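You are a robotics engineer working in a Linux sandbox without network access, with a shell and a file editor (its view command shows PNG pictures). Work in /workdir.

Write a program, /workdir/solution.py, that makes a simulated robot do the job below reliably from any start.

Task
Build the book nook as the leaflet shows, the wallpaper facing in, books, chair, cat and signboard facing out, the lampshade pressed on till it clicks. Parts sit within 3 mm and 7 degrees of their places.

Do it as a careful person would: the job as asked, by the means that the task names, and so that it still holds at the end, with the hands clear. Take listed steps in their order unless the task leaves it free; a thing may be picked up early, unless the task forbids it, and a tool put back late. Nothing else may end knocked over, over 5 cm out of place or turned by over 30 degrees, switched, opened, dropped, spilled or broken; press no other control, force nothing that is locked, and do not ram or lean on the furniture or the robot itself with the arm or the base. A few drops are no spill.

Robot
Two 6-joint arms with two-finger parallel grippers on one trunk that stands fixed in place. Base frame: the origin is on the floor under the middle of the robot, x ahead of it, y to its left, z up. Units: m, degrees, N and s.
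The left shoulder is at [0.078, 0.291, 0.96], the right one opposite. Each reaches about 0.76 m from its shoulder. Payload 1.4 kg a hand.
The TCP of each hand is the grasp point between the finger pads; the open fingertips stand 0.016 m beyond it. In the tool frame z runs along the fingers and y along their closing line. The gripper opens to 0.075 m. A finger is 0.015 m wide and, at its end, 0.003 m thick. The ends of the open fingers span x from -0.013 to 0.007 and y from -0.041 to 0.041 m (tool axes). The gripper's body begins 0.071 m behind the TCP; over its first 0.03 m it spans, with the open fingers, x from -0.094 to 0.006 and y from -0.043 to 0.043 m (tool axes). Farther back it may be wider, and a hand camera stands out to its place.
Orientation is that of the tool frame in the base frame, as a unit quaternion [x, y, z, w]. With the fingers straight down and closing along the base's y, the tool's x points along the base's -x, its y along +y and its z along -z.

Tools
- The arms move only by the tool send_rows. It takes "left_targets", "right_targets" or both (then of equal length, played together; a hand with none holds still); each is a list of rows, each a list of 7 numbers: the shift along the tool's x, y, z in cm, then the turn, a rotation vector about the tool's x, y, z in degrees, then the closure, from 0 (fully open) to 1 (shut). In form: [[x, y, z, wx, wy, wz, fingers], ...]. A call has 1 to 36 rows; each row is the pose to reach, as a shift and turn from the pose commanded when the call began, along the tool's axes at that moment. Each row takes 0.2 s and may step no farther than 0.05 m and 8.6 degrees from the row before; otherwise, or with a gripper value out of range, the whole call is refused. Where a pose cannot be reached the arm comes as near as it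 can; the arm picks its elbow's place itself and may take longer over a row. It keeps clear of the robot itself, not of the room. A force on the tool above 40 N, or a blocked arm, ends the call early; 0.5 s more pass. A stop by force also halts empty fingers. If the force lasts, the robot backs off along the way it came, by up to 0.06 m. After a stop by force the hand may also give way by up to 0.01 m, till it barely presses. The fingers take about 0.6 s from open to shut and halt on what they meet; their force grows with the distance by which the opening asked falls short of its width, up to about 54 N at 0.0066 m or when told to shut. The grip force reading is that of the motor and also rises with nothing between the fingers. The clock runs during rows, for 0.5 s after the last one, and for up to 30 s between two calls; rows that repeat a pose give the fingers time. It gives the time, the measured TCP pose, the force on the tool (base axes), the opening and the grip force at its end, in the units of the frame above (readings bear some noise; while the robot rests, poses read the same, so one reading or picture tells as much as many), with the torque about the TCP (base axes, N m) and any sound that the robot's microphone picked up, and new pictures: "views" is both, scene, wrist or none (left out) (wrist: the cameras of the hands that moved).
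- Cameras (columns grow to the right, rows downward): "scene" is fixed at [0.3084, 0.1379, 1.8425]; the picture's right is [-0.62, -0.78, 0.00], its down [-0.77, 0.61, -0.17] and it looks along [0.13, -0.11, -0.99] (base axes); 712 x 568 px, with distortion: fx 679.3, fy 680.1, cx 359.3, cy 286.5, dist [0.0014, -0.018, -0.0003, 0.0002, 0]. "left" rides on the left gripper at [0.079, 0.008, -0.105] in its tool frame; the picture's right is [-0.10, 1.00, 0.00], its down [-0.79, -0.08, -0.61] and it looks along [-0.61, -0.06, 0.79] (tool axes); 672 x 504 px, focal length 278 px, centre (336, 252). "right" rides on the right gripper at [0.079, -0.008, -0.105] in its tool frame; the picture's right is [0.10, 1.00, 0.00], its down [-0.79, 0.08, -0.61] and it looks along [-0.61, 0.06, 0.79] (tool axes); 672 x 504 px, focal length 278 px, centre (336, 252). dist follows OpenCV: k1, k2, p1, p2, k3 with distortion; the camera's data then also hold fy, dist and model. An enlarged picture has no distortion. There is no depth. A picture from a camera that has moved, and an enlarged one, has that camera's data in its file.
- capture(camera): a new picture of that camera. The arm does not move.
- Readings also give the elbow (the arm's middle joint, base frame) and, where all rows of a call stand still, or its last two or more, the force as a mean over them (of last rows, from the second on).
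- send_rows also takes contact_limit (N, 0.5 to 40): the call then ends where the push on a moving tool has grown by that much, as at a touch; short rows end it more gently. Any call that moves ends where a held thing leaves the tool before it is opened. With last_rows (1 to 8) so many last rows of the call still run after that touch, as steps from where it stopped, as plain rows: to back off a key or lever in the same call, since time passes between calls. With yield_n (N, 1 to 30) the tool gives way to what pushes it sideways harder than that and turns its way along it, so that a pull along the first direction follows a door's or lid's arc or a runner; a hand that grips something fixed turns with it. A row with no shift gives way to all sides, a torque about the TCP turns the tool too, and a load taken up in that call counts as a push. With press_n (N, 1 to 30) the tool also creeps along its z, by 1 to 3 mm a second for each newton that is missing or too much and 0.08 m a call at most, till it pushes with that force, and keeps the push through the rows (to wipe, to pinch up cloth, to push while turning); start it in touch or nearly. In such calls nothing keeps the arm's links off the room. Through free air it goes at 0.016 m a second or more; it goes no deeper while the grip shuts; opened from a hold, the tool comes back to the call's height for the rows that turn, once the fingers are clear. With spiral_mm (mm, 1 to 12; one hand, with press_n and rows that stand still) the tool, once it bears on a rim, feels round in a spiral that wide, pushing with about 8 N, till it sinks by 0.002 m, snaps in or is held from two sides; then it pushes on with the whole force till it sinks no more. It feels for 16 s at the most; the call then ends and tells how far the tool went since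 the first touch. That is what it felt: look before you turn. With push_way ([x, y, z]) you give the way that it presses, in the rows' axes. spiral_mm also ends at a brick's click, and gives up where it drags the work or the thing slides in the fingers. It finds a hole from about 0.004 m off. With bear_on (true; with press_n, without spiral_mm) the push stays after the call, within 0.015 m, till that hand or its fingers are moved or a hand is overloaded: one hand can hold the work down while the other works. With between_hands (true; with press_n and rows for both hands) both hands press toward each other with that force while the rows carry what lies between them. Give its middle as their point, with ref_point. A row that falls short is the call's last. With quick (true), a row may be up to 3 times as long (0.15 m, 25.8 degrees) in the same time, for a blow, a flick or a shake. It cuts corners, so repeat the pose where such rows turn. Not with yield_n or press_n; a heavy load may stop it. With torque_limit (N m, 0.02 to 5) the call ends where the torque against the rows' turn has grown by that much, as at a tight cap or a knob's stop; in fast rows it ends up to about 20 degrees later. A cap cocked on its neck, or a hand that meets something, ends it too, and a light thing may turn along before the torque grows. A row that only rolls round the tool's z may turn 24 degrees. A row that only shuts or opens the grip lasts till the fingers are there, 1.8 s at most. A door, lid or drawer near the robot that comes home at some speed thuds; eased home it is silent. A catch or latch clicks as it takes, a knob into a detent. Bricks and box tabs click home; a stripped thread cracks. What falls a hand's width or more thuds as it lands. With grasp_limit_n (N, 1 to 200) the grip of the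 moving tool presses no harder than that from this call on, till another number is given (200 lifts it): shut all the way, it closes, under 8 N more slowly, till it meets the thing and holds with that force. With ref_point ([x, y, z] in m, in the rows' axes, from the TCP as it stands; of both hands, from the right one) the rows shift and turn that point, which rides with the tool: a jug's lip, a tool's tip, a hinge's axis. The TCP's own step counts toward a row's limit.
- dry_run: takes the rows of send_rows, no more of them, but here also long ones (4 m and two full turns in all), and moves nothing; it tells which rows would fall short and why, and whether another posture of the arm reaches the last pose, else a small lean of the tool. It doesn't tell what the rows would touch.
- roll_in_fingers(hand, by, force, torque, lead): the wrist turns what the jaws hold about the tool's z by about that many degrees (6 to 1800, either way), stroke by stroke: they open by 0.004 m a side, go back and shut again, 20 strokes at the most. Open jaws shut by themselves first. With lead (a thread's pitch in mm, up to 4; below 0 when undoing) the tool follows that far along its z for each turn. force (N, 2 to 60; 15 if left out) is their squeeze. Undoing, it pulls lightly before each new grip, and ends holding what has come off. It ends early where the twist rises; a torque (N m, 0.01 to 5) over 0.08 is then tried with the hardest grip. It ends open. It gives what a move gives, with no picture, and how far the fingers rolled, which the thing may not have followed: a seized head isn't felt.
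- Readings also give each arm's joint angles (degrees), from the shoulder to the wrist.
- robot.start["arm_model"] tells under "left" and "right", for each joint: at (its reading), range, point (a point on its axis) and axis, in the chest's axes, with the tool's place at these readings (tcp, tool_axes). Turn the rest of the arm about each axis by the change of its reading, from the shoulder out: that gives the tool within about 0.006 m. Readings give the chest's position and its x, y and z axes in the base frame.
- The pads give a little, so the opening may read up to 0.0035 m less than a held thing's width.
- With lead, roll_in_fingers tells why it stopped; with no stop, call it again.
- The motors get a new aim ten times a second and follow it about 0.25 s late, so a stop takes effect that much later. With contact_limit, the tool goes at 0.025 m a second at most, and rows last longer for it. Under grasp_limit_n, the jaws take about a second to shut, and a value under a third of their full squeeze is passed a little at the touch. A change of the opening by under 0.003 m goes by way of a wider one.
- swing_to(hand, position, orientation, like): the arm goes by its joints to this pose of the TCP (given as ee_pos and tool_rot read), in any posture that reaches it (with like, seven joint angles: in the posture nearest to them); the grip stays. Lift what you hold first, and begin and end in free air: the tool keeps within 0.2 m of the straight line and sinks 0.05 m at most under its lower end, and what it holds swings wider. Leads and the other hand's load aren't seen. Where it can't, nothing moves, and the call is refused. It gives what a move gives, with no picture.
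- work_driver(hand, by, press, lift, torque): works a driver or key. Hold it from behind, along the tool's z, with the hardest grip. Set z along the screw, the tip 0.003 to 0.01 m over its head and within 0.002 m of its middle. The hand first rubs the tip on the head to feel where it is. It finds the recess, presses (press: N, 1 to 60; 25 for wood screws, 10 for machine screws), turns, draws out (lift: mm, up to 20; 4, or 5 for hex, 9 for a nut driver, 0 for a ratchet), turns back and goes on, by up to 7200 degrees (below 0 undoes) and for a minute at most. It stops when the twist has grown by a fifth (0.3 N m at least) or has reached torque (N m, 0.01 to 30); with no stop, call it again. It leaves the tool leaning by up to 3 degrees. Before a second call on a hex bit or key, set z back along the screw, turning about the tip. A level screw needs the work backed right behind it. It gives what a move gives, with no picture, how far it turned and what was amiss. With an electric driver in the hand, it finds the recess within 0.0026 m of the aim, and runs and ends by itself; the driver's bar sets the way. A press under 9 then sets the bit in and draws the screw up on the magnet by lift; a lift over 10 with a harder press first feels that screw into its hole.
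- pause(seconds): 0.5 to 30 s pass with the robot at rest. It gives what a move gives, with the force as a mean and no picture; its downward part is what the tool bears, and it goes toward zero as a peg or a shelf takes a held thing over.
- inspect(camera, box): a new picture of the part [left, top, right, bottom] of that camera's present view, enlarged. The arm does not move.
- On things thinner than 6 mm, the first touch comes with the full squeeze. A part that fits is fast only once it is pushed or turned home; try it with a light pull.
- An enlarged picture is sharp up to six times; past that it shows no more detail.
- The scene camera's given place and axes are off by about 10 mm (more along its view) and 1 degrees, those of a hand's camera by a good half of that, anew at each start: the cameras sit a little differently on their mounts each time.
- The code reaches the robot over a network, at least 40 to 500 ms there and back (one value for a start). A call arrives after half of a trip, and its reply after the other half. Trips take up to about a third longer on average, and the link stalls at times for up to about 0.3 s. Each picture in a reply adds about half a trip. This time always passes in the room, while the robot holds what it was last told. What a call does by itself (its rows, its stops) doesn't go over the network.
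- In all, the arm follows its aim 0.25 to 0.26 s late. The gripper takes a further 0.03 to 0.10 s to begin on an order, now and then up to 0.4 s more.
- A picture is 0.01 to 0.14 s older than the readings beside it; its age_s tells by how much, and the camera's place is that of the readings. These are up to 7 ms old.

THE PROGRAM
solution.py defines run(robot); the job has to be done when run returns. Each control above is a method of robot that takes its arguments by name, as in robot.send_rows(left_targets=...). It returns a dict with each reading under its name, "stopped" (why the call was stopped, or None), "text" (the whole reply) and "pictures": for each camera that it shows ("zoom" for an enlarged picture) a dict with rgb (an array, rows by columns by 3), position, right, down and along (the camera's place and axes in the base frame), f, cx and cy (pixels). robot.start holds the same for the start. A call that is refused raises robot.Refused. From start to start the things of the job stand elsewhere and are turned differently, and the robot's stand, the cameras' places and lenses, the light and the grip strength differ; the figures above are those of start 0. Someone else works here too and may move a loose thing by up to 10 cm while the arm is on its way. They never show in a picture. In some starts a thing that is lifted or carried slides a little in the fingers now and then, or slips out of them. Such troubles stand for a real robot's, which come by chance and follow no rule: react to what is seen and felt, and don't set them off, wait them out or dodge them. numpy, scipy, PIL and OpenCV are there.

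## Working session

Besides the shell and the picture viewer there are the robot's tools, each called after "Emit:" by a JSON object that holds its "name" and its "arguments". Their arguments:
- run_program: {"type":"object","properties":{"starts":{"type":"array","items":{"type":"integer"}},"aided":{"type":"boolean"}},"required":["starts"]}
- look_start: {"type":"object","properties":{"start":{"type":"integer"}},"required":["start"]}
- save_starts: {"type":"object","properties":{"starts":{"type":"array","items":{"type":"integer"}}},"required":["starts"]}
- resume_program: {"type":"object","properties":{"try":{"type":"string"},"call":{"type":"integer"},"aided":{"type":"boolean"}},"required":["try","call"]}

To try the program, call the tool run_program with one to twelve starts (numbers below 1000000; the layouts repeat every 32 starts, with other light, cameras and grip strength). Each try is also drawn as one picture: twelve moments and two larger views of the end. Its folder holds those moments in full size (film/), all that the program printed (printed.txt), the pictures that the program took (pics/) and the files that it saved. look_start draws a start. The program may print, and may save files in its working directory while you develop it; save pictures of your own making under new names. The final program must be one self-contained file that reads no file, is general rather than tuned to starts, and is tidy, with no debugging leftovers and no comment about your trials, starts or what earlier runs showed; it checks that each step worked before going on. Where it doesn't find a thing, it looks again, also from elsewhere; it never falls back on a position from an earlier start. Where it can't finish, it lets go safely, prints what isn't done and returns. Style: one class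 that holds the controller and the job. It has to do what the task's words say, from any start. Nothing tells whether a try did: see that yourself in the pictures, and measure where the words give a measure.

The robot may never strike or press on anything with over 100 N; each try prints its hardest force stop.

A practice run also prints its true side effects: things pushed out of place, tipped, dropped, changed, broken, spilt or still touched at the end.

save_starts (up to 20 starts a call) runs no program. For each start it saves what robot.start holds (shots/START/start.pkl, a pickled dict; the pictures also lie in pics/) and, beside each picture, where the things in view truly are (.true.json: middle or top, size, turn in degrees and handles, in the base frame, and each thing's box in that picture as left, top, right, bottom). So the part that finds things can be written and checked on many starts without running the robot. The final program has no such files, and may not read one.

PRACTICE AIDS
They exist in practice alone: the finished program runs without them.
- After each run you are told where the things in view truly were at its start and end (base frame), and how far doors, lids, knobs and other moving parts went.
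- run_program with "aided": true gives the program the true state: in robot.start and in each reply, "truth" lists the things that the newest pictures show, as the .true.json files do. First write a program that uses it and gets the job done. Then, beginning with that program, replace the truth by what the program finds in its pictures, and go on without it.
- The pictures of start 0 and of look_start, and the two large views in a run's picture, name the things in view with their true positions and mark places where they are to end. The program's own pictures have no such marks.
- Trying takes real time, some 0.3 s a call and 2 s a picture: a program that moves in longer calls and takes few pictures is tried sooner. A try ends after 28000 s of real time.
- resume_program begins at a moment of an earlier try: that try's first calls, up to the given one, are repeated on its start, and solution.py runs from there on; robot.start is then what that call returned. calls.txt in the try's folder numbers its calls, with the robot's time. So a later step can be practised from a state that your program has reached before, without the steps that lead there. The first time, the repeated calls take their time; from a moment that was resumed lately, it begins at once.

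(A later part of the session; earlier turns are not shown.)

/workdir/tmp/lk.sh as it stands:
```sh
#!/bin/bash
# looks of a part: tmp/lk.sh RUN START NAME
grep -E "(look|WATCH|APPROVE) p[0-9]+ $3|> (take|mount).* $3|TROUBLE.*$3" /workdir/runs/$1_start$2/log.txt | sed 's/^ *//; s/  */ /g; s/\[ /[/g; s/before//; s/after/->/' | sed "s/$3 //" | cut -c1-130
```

```bash
cd /workdir && sed -n 546,828p src/job.py
```

```text
            lambda k: sum(cost(part, among_all(part, sites[k]), [k])[0] - rough[part][k] for part in small),
            lambda k: sum(max(self.choose_berth(wall, sites[k], 2)[0] - rough[wall][k], 0) for wall in (window, clock)))]

    def choose_berth(self, first, site, tries=8):
        """The cost and the pose to slide the wall rack to, so that this part can be had, and the walls that come next."""
        *walls, clock = self.with_load(self.rack)[1:]
        walls, inverse = [clock] if first is clock else walls, inv(self.rack.pose)
        berths, costs = self.berths(first is clock, self.outlook(first, site) + [first.body] if first in walls else self.bodies())
        puts = {wall: wall.kind.by_family(self.hold_costs(wall, site @ wall.kind.seat, self.nook(wall, site), False))
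                for wall in walls}

        def exact(part, k):
            motions = {one.name: berths[k] @ inverse for one in self.with_load(self.rack)}
            *others, body = [Body(body.shape, motions.get(body.name, np.eye(4)) @ body.pose)
                             for body in (self.outlook(part, site) if part in walls else self.bodies([part])) + [part.body]]
            takes = self.hold_costs(part, body.pose, others) + np.where(part.kind.square | bool(k or part is not clock), 0, np.inf)
            return min((part.kind.by_family(takes) + puts.get(part, 0)).min(), 10 * DETOUR if part is first else 5 * DETOUR)

        rough = costs + (first in walls) * sum(self.wall_costs(wall, berths, puts[wall][:, None])[0] for wall in walls)
        order, tried = list(np.argsort(rough)), []
        while order and len(tried) < tries:
            k = order[0]
            tried.append((costs[k] + sum(exact(part, k) for part in (walls if first in walls else [first])), berths[k]))
            order = [i for i in order[1:] if rough[i] < min(cost for cost, _ in tried)
                     and (not i * k or is_off(berths[i], berths[k], 45, 25))]
        return min(tried, key=lambda entry: entry[0])

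    def spots(self, part):
        """Free places on the table for a part, with a cost for those that are far, tight or before a far part."""
        kind, yaws = part.kind, np.arange(0, 360 / part.kind.symmetry, 30) if part.kind.symmetry else [0]
        spots = np.array([upright(x, y, TABLE_Z - kind.shape.low[2], yaw * RAD) for x in np.arange(0.28, 0.64, 0.03)
                          for y in np.arange(-0.5, 0.72, 0.03) for yaw in yaws])
        spots = spots[inside(self.mat, corners_at(spots, kind.shape)).min(1) > 12 * MM]
        kept_free = [body for board, goal in ((self.floor, self.site), (self.rack, self.home), (self.rack, self.berth))
                     if board.known for body in self.lane(board, goal)]
        free = Room(self.bodies([part]) + kept_free).clearance(spots, kind.cloud * (1, 1, 0))
        spots, free = spots[free > 17 * MM], free[free > 17 * MM]
        costs = 2 * np.linalg.norm(spots[:, :3, 3] - part.pose[:3, 3], axis=1) + 40 * (MARGINS[-1] - free)
        for one, arm in itertools.product(self.parts, self.arms):
            if one is not part and not one.parent and one.known and 0.56 < math.dist(one.pose[:2, 3], arm.base[:2]) < 0.72:
                out = unit(one.pose[:2, 3] - arm.base[:2])
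                along, across = ((one.pose[:2, 3] - spots[:, :2, 3]) @ np.c_[out, out[::-1] * (1, -1)]).T
                costs += 3 * ((along > 0) & (along < 0.19) & (np.abs(across) < 0.06 + kind.shape.high[0]))
        return spots, costs

    def choose_spot(self, part):
        """The cost and the pose of a spot to which a part can be taken now, and from there to its seat later."""
        kind, (spots, extra) = part.kind, self.spots(part)
        now, later = self.bodies([part]), self.outlook(part, self.site)
        takes = kind.by_family(self.hold_costs(part, part.pose, now))
        puts = kind.by_family(self.hold_costs(part, self.site @ kind.seat, later, False))

        def total(first, second):
            return (takes[:, None] + first).min((0, 2)) + (puts[:, None] + second).min((0, 2))

        table = kind.by_family(self.reach_table(kind, spots, kind.coarse))
        rough, best = total(table, table) + extra, (np.inf, None)
        for k in np.argsort(rough)[:40]:
            if rough[k] + 1 < best[0]:
                first, second = (kind.by_family(self.hold_costs(part, spots[k], others, False))[:, None] for others in (now, later))
                best = min(best, (total(first, second)[0] + extra[k], spots[k]), key=lambda entry: entry[0])
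        return best

    def easiest(self, arm, places, extra=0.0):
        """The number of the place at which the held part, as it lies in the hand, is easiest to put."""
        tools = places @ inv(arm.load.relative)
        costs = reach_costs(arm, places, inv(arm.load.relative)) + extra
        some = np.argsort(costs)[:60]
        gaps = np.full(len(some), round(arm.gap + 2 * SLACK - MM, 3))
        return some[np.argmin(costs[some] + np.minimum(room_costs(arm, tools[some], gaps, self.bodies([arm.load]))[0], 20))]

    # ------------------------------------------------------------ moving

    def hand_cloud(self, arm, gap):
        cloud = [finger_cloud(round(gap, 3)), palm_cloud(round(gap, 3))]
        if arm.load:
            cloud.append(apply(arm.load.relative, arm.load.kind.cloud))
        return np.concatenate(cloud)

    def push(self, arm, thing, stations, point=(0, 0, 0), step=0.003, **manner):
        """Takes a held thing through poses, each with a force at a point of the thing."""
        stations = [(at @ inv(thing.relative), force) for at, force in stations]
        self.press(arm, stations, apply(thing.relative, point), step, **manner)

    def travel(self, arm, target, gap=None):
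        """Takes the hand and its load to a pose in free air; the other arm makes room, unless it holds something."""
        self.park(*[other for other in self.free_arms() if other is not arm])
        self.move(arm, state_of(target, arm), gap)

    def way(self, arm, goal, gap):
        cloud = self.hand_cloud(arm, max(gap or 0, arm.gap))
        return find_way(arm, Room(self.obstacles(arm), TABLE_Z), cloud, state_of(arm.pose, arm), goal)

    def move(self, arm, goal, gap=None):
        if arm.adrift:
            self.swing(arm, arm.forward(arm.angles + arm.lag))
        way = self.way(arm, goal, gap)
        if way is None:
            raise Trouble(f"there is no free way for the {arm.side} hand")
        self.follow(arm, way, None if gap is None else 1 - gap / OPEN)

    def park(self, *arms):
        for arm in arms:
            if not arm.parked:
                self.move(arm, arm.rest)

    # ------------------------------------------------------------ handling

    def glance(self, arm, thing, *wider):
        """Finds a thing anew from close by, and first the rack or floor plate on which it stands."""
        view = self.picture(arm, self.outline(arm, thing), 90 if thing.parent else 40)
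        if thing.parent:
            self.see(arm, view, thing.parent, *wider)
        return self.see(arm, view, thing, *([PLAY] if thing.parent else wider))

    def sight(self, arm, thing):
        if not self.glance(arm, thing, spread(5, 0, 0, 4 * bool((thing.parent or thing).kind.symmetry))):
            raise Trouble(f"the {thing.name} is not where it was", thing.parent or thing)

    def see_held(self, arm, view, part):
        """Finds a part in the fingers, where it may have slid. Of a wall, which shows edge-on, only the give can be told."""
        turning = bool(part.kind.symmetry)
        if part.name.endswith("wall"):
            part.loosen(part.in_grip(0.05, 0.15, 0.05, 0.25, 0.08, 0.25))
            return self.see(arm, view, part, part.in_grip(0.1, 0.6, 0.1, 1.2, 0.1, 1.2))
        part.loosen(spread(0.1, 0.1, 0.2, 0.1 * turning))
        sliding = part.in_grip(0.8, 0.4, 0.8, 2, 6, 2)
        return self.see(arm, view, part, np.c_[sliding, spread(0, 2.5, 0, 0), spread(0, 0, 0, 3 * turning)])

    def look(self, arm, part):
        """Finds the part in the hand, the board under it and what it is to stand on, all in one view."""
        view = self.picture(arm, self.outline(arm, part), 90)
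        board = self.things[RACKED[part.name][0]] if self.leaving else self.floor
        if not self.see(arm, view, board, spread(4, 0, 0, 2), spread(20, 0, 0, 6)):
            raise Trouble(f"the {board.name} is not where it was", board)
        for name in part.kind.on:
            if not name.endswith("wall"):
                self.see(arm, view, self.things[name], PLAY)
        return self.see_held(arm, view, part)

    def watch(self, part):
        """Has the other hand find out from before or behind how a part lies in the fingers."""
        other = self.face(part)
        if other:
            view = self.picture(other, self.outline(other, part, self.floor), 25)
            self.see(other, view, self.floor, spread(4, 0, 0, 2))
            part.loosen(part.in_grip(1.5, 0.2, 1.5, 0.3, 2, 0.3))
            self.see(other, view, part, part.in_grip(6, 0.5, 6, 1, 12, 1), enough=0.5)
            self.park(other)

    def rise(self, tool, thing):
        """How far the hand must go up from a pose in which it holds a thing for the fingers to clear it."""
        return max(apply(thing.pose, thing.shape.corners)[:, 2].max() - apply(tool, FINGER_END)[:, 2].min(), 0) + 13 * MM

    def take(self, arm, thing, k):
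        """Grips a thing with one of its holds."""
        kind, grip, hold, side = thing.kind, thing.kind.grips[k], thing.kind.holds[k], self.arms.index(arm)
        planned, narrow = thing.pose @ hold, min(kind.spans[k] + 2 * SLACK, OPEN)
        free = room_costs(arm, planned[None], np.array([narrow]), self.bodies([thing]))[1][0]
        thing.mishaps[side, k] += 1
        self.travel(arm, shift(z=self.rise(planned, thing)) @ planned, min(narrow + np.clip(free - 4 * MM, 0, 8 * MM), OPEN))
        self.sight(arm, thing)
        if math.dist(planned[:3, 3], (thing.pose @ hold)[:3, 3]) > 8 * MM:
            raise Trouble(f"the {thing.name} has moved")
        self.go(arm, thing.pose @ hold)
        self.glance(arm, thing)
        if math.dist(arm.pose[:3, 3], (thing.pose @ hold)[:3, 3]) > 2 * MM:
            self.go(arm, thing.pose @ hold)
        if thing is self.floor:
            self.press(arm, [(thing.pose @ hold, 2)], TIP, 0.003)
        self.set_gap(arm, 0)
        if not max(grip.width - 5 * MM, 1.5 * MM) < arm.gap < max(grip.width, kind.spans[k]) + 4 * MM:
            self.set_gap(arm, narrow)
            self.go(arm, shift(z=self.rise(arm.pose, thing)) @ arm.pose)
            raise Trouble(f"the fingers missed the {thing.name}")
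        arm.load, arm.held_gap, thing.seated = thing, min(arm.gap, grip.width), False
        thing.hand_over(arm)
        self.square_up(arm, thing, grip)

    def square_up(self, arm, thing, grip):
        """Allows for the fingers having centred and turned a thing. A skewed hand may have turned it only partly."""
        axis = np.cross(thing.relative[:3, :3] @ turn(2, grip.heading * RAD)[:3, 1], (0, 1, 0))
        point, before = apply(thing.relative, grip.point), thing.local
        thing.loosen(thing.in_grip(0.4 + abs(grip.skew) / 12, 0.8, 0.4, 0.9, 0.5 if thing.name in RACKED else 1.1,
                                   0.9 + abs(grip.skew) / 17))
        options = [shift(point[0], 0, point[2]) @ from_vector(np.r_[0, 0, 0, share * math.asin(np.linalg.norm(axis)) * unit(axis)])
                   @ shift(*-point) @ before for share in np.linspace(1, 0, 1 + abs(grip.skew) // 6)]
        view, supports = self.picture(arm, self.outline(arm, thing), 60) if grip.skew else None, []
        for thing.local in options:
            supports.append(view and self.fit(arm, view, thing).support)
        thing.local = options[np.argmax(supports)]

    def lift(self, arm, part):
        self.go(arm, shift(z=24 * MM) @ arm.pose)
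        self.see_held(arm, self.picture(arm, self.outline(arm, part), 20), part)

    def let_go(self, arm, parent):
        """Opens the hand without a jolt and takes it up and clear."""
        thing, arm.load = arm.load, None
        thing.hand_over(parent)
        self.set_gap(arm, arm.gap + 2 * SLACK)
        self.go(arm, shift(z=self.rise(arm.pose, thing)) @ arm.pose)

    def set_down(self, arm, spots, costs):
        """Stands the held part on the table, at the best of these spots."""
        part = arm.load
        spots = (spots[:, None] @ part.kind.turns).reshape(-1, 4, 4)
        spot = spots[self.easiest(arm, spots, np.repeat(costs, len(part.kind.turns)))]
        self.travel(arm, shift(z=20 * MM) @ spot @ inv(part.relative))
        self.see_held(arm, self.picture(arm, self.outline(arm, part), 20), part)
        self.push(arm, part, [(spot, 0), (spot, 1.5)], step=0.005)
        self.relax(arm)
        self.let_go(arm, None)
        part.settle()
        self.sight(arm, part)

    def hindrance(self, part):
        """A loose part that had better be moved before this one is taken, if there is one."""
        near = [one for one in self.parts if one is not part and not one.parent
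                and math.dist(one.pose[:3, 3], part.pose[:3, 3]) < 0.25]
        fixed = self.bodies([part] + near)
        costs = self.hold_costs(part, part.pose, fixed)
        some = np.isfinite(costs)
        extras = np.array([self.hold_costs(part, part.pose, fixed + [one.body])[some] - costs[some] for one in near])
        if extras.size:
            extras = extras[:, np.argmin(costs[some] + np.minimum(extras, 4).sum(0))]
            options = [(self.take_cost(one), k) for k, one in enumerate(near) if extras[k] > 4]
            return near[min(options)[1]] if options else None

    def bring_out(self, part, waiting=()):
        """Takes a part to a handy spot; or first one of the parts that hinder that."""
        other = self.take_cost(part) > DETOUR and self.hindrance(part)
        if other and other not in waiting:
            return self.bring_out(other, [*waiting, part])
        self.stow(part, self.choose_spot(part)[1])

    def stow(self, part, spot):
        if spot is None:
            raise Trouble(f"the {part.name} is out of reach")
        _, arm, k = self.transfer(part, spot, skewed=True)
        self.take(arm, part, k)
        self.lift(arm, part)
        angles = np.array([0, -13, 13, -26, 26])
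        self.set_down(arm, around(spot, [0], [0], angles), np.abs(angles) / 13)
        part.mishaps[:] = 0

    def slide(self, board, handle, goal):
        """Slides the floor plate or a rack over the table, holding it by a handle that stands on it."""
        costs = self.slide_costs(handle, [goal @ inv(board.pose)] @ handle.pose, self.bodies([handle]))[:, 0]
        side, k = np.unravel_index(np.argmin(costs), costs.shape)
        if costs[side, k] == np.inf:
            raise Trouble(f"the {board.name} is out of reach")
        arm, place = self.arms[side], handle.relative
        self.take(arm, handle, k)
        if handle is not board:
            board.put(arm, handle.relative @ inv(place), spread(2, 1, 1, 1))
        try:
            self.drag(arm, board, goal)
        finally:
            board.hand_over(None)
            if handle is not board:
                handle.put(board, place, spread(0.4, 0.2, 1, 0.3))
            board.settle()
            self.let_go(arm, None if handle is board else board)
        handle.mishaps[:] = 0
        self.sight(arm, board)

    def drag(self, arm, board, goal):
        """Draws a held board to a pose in stages, as long as its handle stays upright."""
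        start, way = board.pose, to_vector(inv(board.pose) @ goal)
        stages = math.ceil(max(np.linalg.norm(way[:3]) / 0.045, abs(way[5]) / (18 * RAD), 1))
        for stage in range(1, stages + 3):
            self.push(arm, board, [(board.pose, 1), (blend(start, goal, min(stage / stages, 1)), 1)], step=0.006)
            self.relax(arm)
            board.loosen(spread(2, 1, 1.5, 2))
            view = self.picture(arm, self.outline(arm, board, arm.load))
            if not all(self.see(arm, view, thing, spread(15, 0, 4, 8)) for thing in dict.fromkeys((board, arm.load))):
                return
            if not is_off(board.pose, goal, 5, 3) or tilt_of(arm.load.pose) > 5 * RAD:
                return

    # ------------------------------------------------------------ mounting
```

```bash
cd /workdir && cat src/kit.py
```

```text
# ---------------------------------------------------------------- the kit, in mm; the front of a part is its -y

TABLE_Z = 0.74
PLY, SLOT, TAB, PEG, BOARD, SHELF, WALL = 4.9, 5.4, 9.0, 4.5, 15.0, 30.0, 120.0
MAT, OAK, BIRCH, CHAR, CUT = (125, 150, 120), (210, 155, 87), (215, 175, 118), (38, 30, 22), (85, 65, 50)
BRASS, WALNUT, OCHRE, BLACK = (115, 95, 25), (82, 60, 43), (160, 115, 42), (30, 30, 30)
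FLOOR_PEGS = [(-56, 43), (-20, 43), (56, 42), (10, 14), (30, 14), (-28, -8), (20, -28)]


def peg(x, y, z, paint=(190, 150, 100)):
    return lathe([(2.5, z), (2.5, z + 2.4), (1.9, z + 3.8), (0.8, z + PEG)], paint, (x, y), 12)


def coat(ground, axis, side, *areas, rest=None):
    """Paint with convex areas of other colours on the faces that look to this side of an axis."""
    def paint(points, normals):
        colour = np.tile(np.array(ground, float), (len(points), 1))
        flat = np.delete(points, axis, axis=1)
        for line, shade in areas:
            way, to = np.diff(line, axis=0), flat[:, None] - line[:-1]
            colour[(way[:, 0] * to[..., 1] >= way[:, 1] * to[..., 0]).all(1)] = shade
        away = normals[:, axis] * side < 0.5
        colour[away] = ground if rest is None else rest(normals[away])
        return colour
    return paint


def plywood(ground=(150, 115, 70), *areas):
    return coat(ground, 1, -1, *areas, rest=lambda n: np.where(n[:, 1:2] > 0.5, (150, 115, 70), CUT))


def plate(outline, paint):
    return Solid([(x, y, z) for x, z in outline for y in (-PLY / 2, PLY / 2)], paint)


def mirrored(outline):
    return [(side * x, z) for x, z in outline for side in (-1, 1)]


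def tab(x, width, z=0.0, length=-TAB):
    end = z + length
    half = [(width / 2, z), (width / 2, end - math.copysign(1.3, length)), (width / 2 - 1.3, end)]
    return plate(np.array(mirrored(half)) + (x, 0), plywood())


def rounded(width, low, high, radius):
    corners = ((1, high - radius), (-1, high - radius), (-1, low + radius), (1, low + radius))
    line = [(side * (width / 2 - radius) + radius * math.cos(a), z + radius * math.sin(a))
            for k, (side, z) in enumerate(corners) for a in (k + np.arange(5) / 4) * math.pi / 2]
    return np.array(line + line[:1])


def cushion(xs, ys, zs, radius=3.1):
    a = np.radians([0, 30, 60, 90])
    ways = np.array([(math.cos(u) * math.cos(v), math.sin(u) * math.cos(v), math.sin(v)) for u in a for v in a])
    return Solid(np.concatenate([(x, y, z) + radius * (ways - 1) * (i, j, k) for x, i in zip(xs, (-1, 1))
                                 for y, j in zip(ys, (-1, 1)) for z, k in zip(zs, (-1, 1))]), OCHRE)


def tube(path, radius, paint):
    """A bent rod through these (x, z) points."""
    t, points = np.radians(range(0, 360, 30)), np.insert(np.array(path, float), 1, 0, axis=1)
    rings = [radius * (np.outer(np.cos(t), np.cross(unit(way), (0, 1, 0))) + np.outer(np.sin(t), (0, 1, 0)))
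             for way in np.diff(points, axis=0)]
    return [Solid(np.r_[a + ring, b + ring], paint) for a, b, ring in zip(points, points[1:], rings)]


def board(length, width, colour, areas=(), pegs=()):
    """A floor plate or rack: a dark cut edge over a paler base."""
    xs, ys = (-length / 2, length / 2), (-width / 2, width / 2)
    top = box(xs, ys, (-10, 0), coat(colour, 2, 1, *areas, rest=lambda n: CHAR))
    solids = [top, box(xs, ys, (-BOARD, -10), UNKNOWN, False)] + [peg(x, y, 0) for x, y in pegs]
    return Shape(solids, *([marks([line for line, _ in areas], 2, 0, 1)] if areas else []))


def floor_shape():
    red = (187, 76, 61)
    rug = [(ellipse(7, -10, 46 - inset, 36 - inset), colour) for inset, colour in
           ((0, red), (4.1, (245, 220, 160)), (5.8, red), (9.5, (85, 105, 105)), (12.4, red))]
    slots = [(x, 60, 20.9, SLOT) for x in (-40, 40)] + [(x, y, SLOT, 20.9) for x in (-75, 75) for y in (-35, 35)]
    slots += [(-50, -46, 16.9, SLOT), (20, -60, 12.9, SLOT), (56, -60, 12.9, SLOT)]
    return board(170, 140, OAK, rug + [(rectangle(*slot), CHAR) for slot in slots], FLOOR_PEGS)


def shelf_shape(colour, pegs):
    books = rectangle(0, 17.05, 51, 19.9)
    case = box((-28, 28), (-9.95, 9.95), (0, SHELF), coat(colour, 1, -1, (books, UNKNOWN)))
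    return Shape([case] + [peg(x, 0, SHELF) for x in pegs], marks([books], 1, -9.95, -1))


def turned(colour, *profiles, top=None, sides=24):
    return Shape([lathe(profile, colour, sides=sides) for profile in profiles] + ([top] if top else []))


def chair_shape():
    return Shape([box((-18.1, 18.1), (-15, 15), (0, 5.5), (60, 42, 30)), cushion((-17, 17), (8.2, 16.1), (5.5, 42)),
                  cushion((-12.1, 12.1), (-16, 9.2), (5.5, 16)), cushion((-19.1, -12.1), (-15, 12.3), (5.5, 25.2)),
                  cushion((12.1, 19.1), (-15, 12.3), (5.5, 25.2))])


def plant_shape():
    return Shape([lathe([(6.75, 0), (8.4, 11.2), (7.5, 11.9)], (105, 60, 38)),
                  lathe([(6, 12), (8.3, 15.6), (8.3, 19.1), (7.2, 21.2), (3.5, 24.3)], (80, 120, 60), sides=16)])


def teapot_shape():
    china = (185, 186, 175)
    belly = lathe([(6.8, 0), (8.45, 5), (8.3, 9.3), (7.45, 10.8), (4.85, 13.5), (0.3, 17)], china)
    return Shape([belly] + tube([(-7, 4.4), (-11.2, 5), (-11.2, 11), (-6, 11.65)], 1, china)
                 + tube([(7, 6.4), (10.25, 7.5), (12.3, 12.2)], 1.2, china))


def wall_shape(width, tabs, paper, frame, inner, top_tabs=(-45, 45)):
    areas = [(rectangle(0, 17, width + 2, 36), (65, 45, 25)), frame, inner]
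    solids = [plate(rectangle(0, 60, width, 120), plywood(paper, *areas))]
    solids += [tab(x, 20) for x in (-tabs, tabs)] + [tab(x, 14, 120, 8) for x in top_tabs]
    return Shape(solids, marks([[(-width / 2, 35), (width / 2, 35)], frame[0], inner[0]], 1, -PLY / 2, -1))


def sign_shape():
    ink, lines = (38, 32, 42), [rounded(96 - 2 * inset, inset, 26 - inset, 4.2 - inset / 2) for inset in (1.45, 2.5)]
    face = plate(rounded(96, 0, 26, 4.2), plywood(ink, (lines[0], (130, 110, 70)), (lines[1], ink)))
    return Shape([face, tab(0, 30)], marks(lines, 1, -PLY / 2, -1))


def railing_shape():
    paint = plywood((125, 102, 65))
    bars = [(0, 2.6, 56, 5.2), (0, 23.6, 56, 5)] + [(x, 13.15, 5, 15.9) for x in (-13, 0, 13)]
    bars += [(x, 13.15, 4.5, 15.9) for x in (-25.75, 25.75)]
    return Shape([plate(rectangle(*bar), paint) for bar in bars] + [tab(x, 12) for x in (-18, 18)])


def cat_shape():
    belly = np.maximum(ellipse(0, 8, 5.1, 9), (-9, 0))
    paint = plywood((150, 92, 35), (belly, (150, 138, 112)))
    body = mirrored([(11.9, 0), (13.5, 8.2), (12.9, 13.9), (10.5, 20), (6.2, 24.5)])
    head = mirrored([(6.2, 24.5), (8.3, 27), (8.9, 29.8), (8.2, 35.9), (3.2, 37.3)])
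    ears = [[(8.2 * side, 35.9), (8 * side, 41.9), (3.2 * side, 37.3)] for side in (-1, 1)]
    return Shape([plate(outline, paint) for outline in [body, head] + ears] + [tab(0, 16)],
                 marks([belly[np.r_[-10:0, 1:43]]], 1, -PLY / 2, -1))


def beam_shape():
    slots = [rectangle(x, 0, 5.5, 15.2) for x in (-75, 75)] + [rectangle(0, 0, 31, 5.5)]
    paint = coat((125, 90, 70), 2, 1, *[(slot, UNKNOWN) for slot in slots], rest=lambda n: (60, 42, 32))
    return Shape([box((-85, 85), (-12, 12), (0, 8.8), paint)], marks(slots, 2, 8.8, 1))


def leaflet_shape():
    card = [(x, y + back, z) for x in (-210, 210) for y, z in ((0, 0), (148.5, 257.2)) for back in (0, 2)]
    prop = [(x, y, z) for x in (-208, 208) for y, z in ((5, 0), (175, 0), (150, 250))]
    return Shape([Solid(card, (215, 215, 195)), Solid(prop, UNKNOWN, False)])


PAD, TIP = np.array([-1.5, 0, 11]) * MM, np.array([3.5, 0, 15.5]) * MM
FINGER_END = np.array([[6.5, 0, 16], [-6, 0, 16]]) * MM
LEANS = (-22.5, -15, -7.5, 0, 7.5, 15, 22.5, 30, 37.5, 43, 47, 50, 53)
DETOUR = 7.0
ALONG, ACROSS, AROUND = (0, 180), (90, 270), range(0, 360, 15)
LIFT = (np.eye(4), shift(z=28 * MM))


def slanted(side, across, height, slant, swing=0.0):
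    """A plate off its seat toward one side and leaning that way, with the ends of its tabs at this place."""
    return (shift(0, side * across * MM, (height - TAB) * MM) @ turn(2, swing * RAD) @ turn(0, -side * slant * RAD)
            @ shift(z=TAB * MM))


def grips(point, width, headings=AROUND, skews=(0,), pad=PAD, extra=0.0, lowest=1.5):
    """Ways to take a part at a point where it is this wide. A skewed hand turns the part as it shuts."""
    return [SimpleNamespace(point=np.array(point) * MM, width=width * MM, heading=heading, skew=skew, pad=pad,
                            cost=extra, lowest=min(lowest, point[2]) * MM) for heading in headings for skew in skews]


def peg_grips():
    pairs = [(np.array(a), np.array(b)) for a, b in itertools.combinations(FLOOR_PEGS, 2) if 30 < math.dist(a, b) < 55]
    return [grip for a, b in pairs for grip in grips((*(a + b) / 2, 0), math.dist(a, b) + 5,
            math.atan2(*(b - a)[::-1]) / RAD + np.array(ACROSS), pad=TIP, extra=np.linalg.norm(a + b) / 80)]


class Kind:
    """A thing of the kit: its shape, the hand's poses to hold it, and its seat (x, y, z, turn) on the floor plate.

    Symmetry is how many of its turns look the same, 0 for a round part. Depth is how far it sinks into its seat.
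    Holds of one family leave the part in the hand in the same way.
    """

    def __init__(self, name, shape, ways=(), seat=(0, 0, 0, 0), on=(), symmetry=1, depth=PEG):
        self.name, self.shape, self.on, self.symmetry, self.depth = name, shape, on, symmetry, depth * MM
        self.seat = upright(*np.array(seat[:3]) * MM, seat[3] * RAD)
        self.turns = np.array([turn(2, a * RAD) for a in range(0, 360, 360 // symmetry if symmetry else 15)])
        self.cloud, self.outward = shape_cloud(shape), 1 if name.endswith("wall") else -1
        self.way_in = LIFT + ((slanted(self.outward, 4, 9, 8.5),) if depth == TAB else ())
        self.grips, holds, families, spans, costs = [], [], [], [], []
        for grip, lean in itertools.product(ways, LEANS):
            hold = tool_pose(grip.point, (grip.heading + grip.skew) * RAD, lean * RAD) @ shift(*-grip.pad)
            hold[2, 3] += max(0, grip.lowest - apply(hold, FINGER_END)[:, 2].min())
            self.grips.append(grip)
            holds.append(hold)
            costs.append(grip.cost + ((lean - 12) / 25) ** 2)
            families.append((*grip.point, grip.width, lean, grip.heading % (360 / symmetry) if symmetry else 0))
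            x, y, z = apply(inv(hold), self.cloud).T
            between = (x < 10 * MM) & (x > 0.9 * np.minimum(z, 0) - 24 * MM)
            spans.append(round(2 * np.abs(y[between]).max(), 3) if grip.skew else grip.width)
        self.holds, self.spans, self.costs = np.array(holds), np.array(spans), np.array(costs)
        self.skews = np.array([abs(grip.skew) / 8 for grip in self.grips])
        self.square = self.skews == 0
        self.coarse = self.square & np.array([grip.heading % 30 != 15 for grip in self.grips], bool)
        self.families = np.unique(np.array(families), axis=0, return_inverse=True)[1].ravel() if ways else None

    def by_family(self, costs):
        """The least of the holds' costs in each family, along the last axis."""
        order = np.argsort(self.families, kind="stable")
        return np.minimum.reduceat(costs[..., order], np.flatnonzero(np.diff(self.families[order], prepend=-1)), -1)


def kit():
    """The leaflet, the two racks, the floor plate and then the parts in the leaflet's order."""
    skews = (0, -13, 13, -26, 26)
    shelf = grips((0, 0, 21), 20, ALONG, skews) + grips((0, 0, 21), 56, ACROSS, skews, extra=0.3)
    chair = grips((0, 0, 17), 38.2, ACROSS, skews) + grips((0, 0, 12), 32, ALONG, skews, extra=1)
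    wall = [grip for x in (0, -25, 25) for grip in grips((x, 0, 107), PLY, ALONG, extra=abs(x) / 50)]
    lamp = turned(BRASS, [(9.8, 0), (9.8, 5.4), (4.45, 9)], [(4.45, 9), (4.45, 29.7)],
                  [(4.45, 29.7), (5.95, 34), (5.95, 47.5), (4.45, 52)], [(4.45, 52), (4.45, 62)],
                  top=peg(0, 0, 62, BRASS))
    shade = turned((205, 185, 135), [(13.7, 0), (13.3, 5), (9.2, 19.1)], sides=32)
    stool = turned((52, 98, 90), [(9.1, 0), (10.5, 12), (8, 15)])
    leg = turned(WALNUT, [(9.9, 0), (9.9, 5.6), (4.45, 9.1)], [(4.45, 9.1), (4.45, 11.3)],
                 [(4.45, 11.3), (6.5, 13.7), (6.5, 24)], top=peg(0, 0, 24))
    disc = turned((195, 155, 100), [(16.2, 0), (17, 8.6)], top=peg(0, 0, 8.6), sides=32)
    window = wall_shape(144, 40, (125, 115, 85), (rectangle(33, 77, 46, 62), (40, 30, 22)),
                        (rectangle(33, 77, 40.4, 56.4), (80, 100, 115)), ())
    picture = wall_shape(125, 35, (35, 70, 45), (rectangle(-6.5, 78.8, 40, 42.5), (130, 85, 30)),
                         (rectangle(-6.5, 78.8, 34.6, 37.1), (130, 120, 95)))
    clock = wall_shape(125, 35, (115, 48, 36), (ellipse(0, 82, 16, 16), (45, 35, 25)),
                       (ellipse(0, 82, 13.6, 13.6), (170, 170, 145)))
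    beam, side_walls = (beam_shape(), grips((0, 0, 7), 24, ALONG, lowest=3.2)), ("picture wall", "clock wall")
    teapot = grips((0, 0, 9), 16.9, [heading for heading in AROUND if not 50 < heading % 180 < 130])
    return [
        Kind("leaflet", leaflet_shape()),
        Kind("wall rack", board(160, 120, BIRCH)),
        Kind("small rack", board(260, 50, BIRCH)),
        Kind("floor", floor_shape(), peg_grips()),
        Kind("red shelf", shelf_shape((130, 52, 45), (-18, 18)), shelf, (-38, 43, 0, 0)),
        Kind("green shelf", shelf_shape((52, 92, 56), (-18, 18)), shelf, (-38, 43, SHELF, 0), ["red shelf"]),
        Kind("blue shelf", shelf_shape((48, 66, 102), (0,)), shelf, (-38, 43, 2 * SHELF, 0), ["green shelf"]),
        Kind("pot plant", plant_shape(), grips((0, 0, 13), 17), (-38, 43, 3 * SHELF, 0), ["blue shelf"], 0),
        Kind("lamp stand", lamp, grips((0, 0, 40), 11.9), (56, 42, 0, 0), symmetry=0),
        Kind("lampshade", shade, grips((0, 0, 6), 27), (56, 42, 62, 0), ["lamp stand"], 0),
        Kind("armchair", chair_shape(), chair, (20, 14, 0, 0)),
        Kind("footstool", stool, grips((0, 0, 11), 21), (20, -28, 0, 0), symmetry=0),
        Kind("table leg", leg, grips((0, 0, 19), 13), (-28, -8, 0, 0), symmetry=0),
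        Kind("table disc", disc, grips((0, 0, 7), 34), (-28, -8, 24, 0), ["table leg"], 0),
        Kind("teapot", teapot_shape(), teapot, (-28, -8, 32.6, 0), ["table disc"]),
        Kind("railing", railing_shape(), grips((0, 0, 18), PLY, ALONG), (38, -60, 0, 0), depth=TAB),
        Kind("cat", cat_shape(), grips((0, 0, 24), PLY, ALONG), (-50, -46, 0, 0), depth=TAB),
        Kind("window wall", window, wall, (0, 60, 0, 0), depth=TAB),
        Kind("picture wall", picture, wall, (-75, 0, 0, 90), depth=TAB),
        Kind("clock wall", clock, wall + grips((0, 0, 107), PLY, ALONG, skews[1:], extra=2 * DETOUR), (75, 0, 0, -90), depth=TAB),
        Kind("back beam", *beam, (0, 45, 120, 0), side_walls, 2, 8),
        Kind("front beam", *beam, (0, -45, 120, 0), side_walls, 2, 8),
        Kind("signboard", sign_shape(), grips((0, 0, 16), PLY, ALONG), (0, -45, 128.8, 0), ["front beam"], depth=TAB),
    ]


RACKED = {"clock wall": ("wall rack", 0, -42), "picture wall": ("wall rack", 0, 0), "window wall": ("wall rack", 0, 42),
          "signboard": ("small rack", -70, 0), "railing": ("small rack", 35.5, 0), "cat": ("small rack", 107.5, 0)}
BACKDROP = Body(Shape([box((-200, 1400), (-1000, 1200), (600, 660), MAT, False)]), np.eye(4))
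ROBOT_STAND = Body(Shape([box((-100, 175), (-430, 430), (700, 850), UNKNOWN, False)]
                         + [lathe([(102, 850), (102, 1250)], UNKNOWN, (60, y), 12, False) for y in (-300, 300)]), np.eye(4))
```

```bash
cd /workdir && tmp/lk.sh 033 69 teapot | tail -40; grep -n "heard\|thud" runs/033_start69/*.txt | head -20; ls runs/033_start69 | head -20
```

```text
look p149  [-1. -0.2 11.6 0.8 1.5 0. ] -> [-1.3 0.2 11.6 0.7 1.5 -0. ] 
look p150  [-1.3 0.8 4.1 0.3 0.4 0.1] -> [-1. 0.5 3.7 0.3 0.4 0.1] UNSEEN
look p151  [-0.9 -0. 11. 0.9 1.7 -0.1] -> [-0.7 -0.1 10.6 0.8 1.5 -0.2] 
look p152  [2.1 -1.2 9.4 1. 1.5 -0.1] -> [1.9 -0.7 9.8 1. 1.5 -0.2] 
look p153  [-0.7 0.5 4.2 0.4 0.3 0.1] -> [-0.7 0.2 3.9 0.4 0.3 0.1] UNSEEN
look p154  [-1.7 -0.4 8.9 0.6 1.3 0.2] -> [-1.3 0. 9.1 0.6 1.2 0.1] UNSEEN
look p155  [-3. 2.2 4.5 0.4 0.4 -0. ] -> [-1.1 1.3 3.9 0.4 0.4 -0. ] UNSEEN
WATCH p155  [-1.7 1.3 20.1 0.5 0.6 -0. ] -> [-1.7 1.3 20.1 0.5 0.6 -0. ]
look p156  [-2.3 -0.1 12.2 0.7 1.5 0.2] -> [-3.6 1.4 11.7 0.7 1.3 0.1] 
look p157  [0.1 -0.1 10.1 0.9 1.5 0.2] -> [-0.7 -0.6 10.3 0.9 1.7 0.2] 
look p158  [-1.5 0.3 4.2 0.2 0.1 0.2] -> [-1. 0.4 3.7 0.3 0.1 0.2] UNSEEN
look p159  [2. -2. 9.5 0.8 1.5 -0.2] -> [2.3 -2. 9. 0.7 1.4 -0.2] 
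look p160  [0.4 -1. 3.7 0.3 0.3 0.2] -> [0.7 -1.4 3.6 0.2 0.2 0.2] UNSEEN
look p161  [-1.6 2.2 8.5 0.6 1.1 0. ] -> [-1.6 2.5 9. 0.7 1. 0. ] 
look p162  [-3.4 4.1 4.3 0.4 0.5 0. ] -> [-3.5 3.6 4. 0.4 0.4 0.1] UNSEEN
!! TROUBLE the does not go into its seat t811 c416 p164
> take left lean 0 head 330 skew 0 [342.2 -85.1 739.9 -89.9] t829 c421 cpu60
> mount gap 15.1 in hand [1.1 -0.3 -21.4 0. -0.8 31.1] t844 c429 cpu61
look p170  [-0.4 -1.1 22.4 0.6 -0.3 0.1] -> [1. -2.2 22.2 0.4 0.1 0.4] 
look p171  [2.2 1.4 12.1 1.7 -1.2 0.1] -> [4. 0.7 12.1 -1.7 -9. 1.7] 
look p172  [-0. -0.2 10.2 1.6 -0.9 0.2] -> [0.2 -0.5 10.1 1.7 -0.8 0.1] UNSEEN
look p173  [1.7 -1.4 1.8 -0.1 -0.3 -0.1] -> [-0.2 -0.1 1.4 3.7 6.5 -2.1] 
look p174  [0.7 -0.4 8.4 1.3 -0.9 -0.1] -> [1.3 -1.2 8.2 1.3 -0.9 -0.2] UNSEEN
look p175  [0.7 -0.4 0.5 0.1 -0. -0. ] -> [0.3 0.5 0.6 0.2 0.1 -0.1] UNSEEN
!! TROUBLE the is not in its seat t879 c450 p177
APPROVE p177 False [0. 0. 0. 0. -0. 0.]
> take left lean 43 head 135 skew 0 [437.3 247.9 739.9 -121.2] t901 c458 cpu68
!! TROUBLE the is not where it was t908 c460 p181
> take left lean 43 head 135 skew 0 [440.4 250.6 739.9 -120.6] t925 c466 cpu71
!! TROUBLE the is not where it was t930 c468 p185
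> take left lean 43 head 135 skew 0 [440.1 251.5 739.9 -120.6] t947 c474 cpu73
!! TROUBLE the is not where it was t951 c476 p189
> take left lean 47 head 135 skew 0 [440.6 248.6 739.9 -120.7] t970 c482 cpu76
!! TROUBLE the is not where it was t976 c484 p193
> take left lean 43 head 135 skew 0 [440.5 248.9 739.9 -120.8] t995 c490 cpu79
!! TROUBLE the is not where it was t1001 c492 p197
> take left lean 43 head 135 skew 0 [438. 248.5 739.9 -120.2] t1021 c499 cpu82
!! TROUBLE the is not where it was t1029 c501 p201
> take left lean 47 head 135 skew 0 [439.9 250.8 739.9 -120.3] t1047 c507 cpu85
!! TROUBLE the is not where it was t1052 c509 p205
runs/033_start69/log.txt:338:      call 249 None ['heard: snap']
calls.txt
end.pkl
film
film.png
fits.pkl
last.pkl
log.txt
p002.jpg
p003.jpg
p004.jpg
p005.jpg
p006.jpg
p007.jpg
p008.jpg
p009.jpg
p010.jpg
p011.jpg
p012.jpg
p013.jpg
p014.jpg
```

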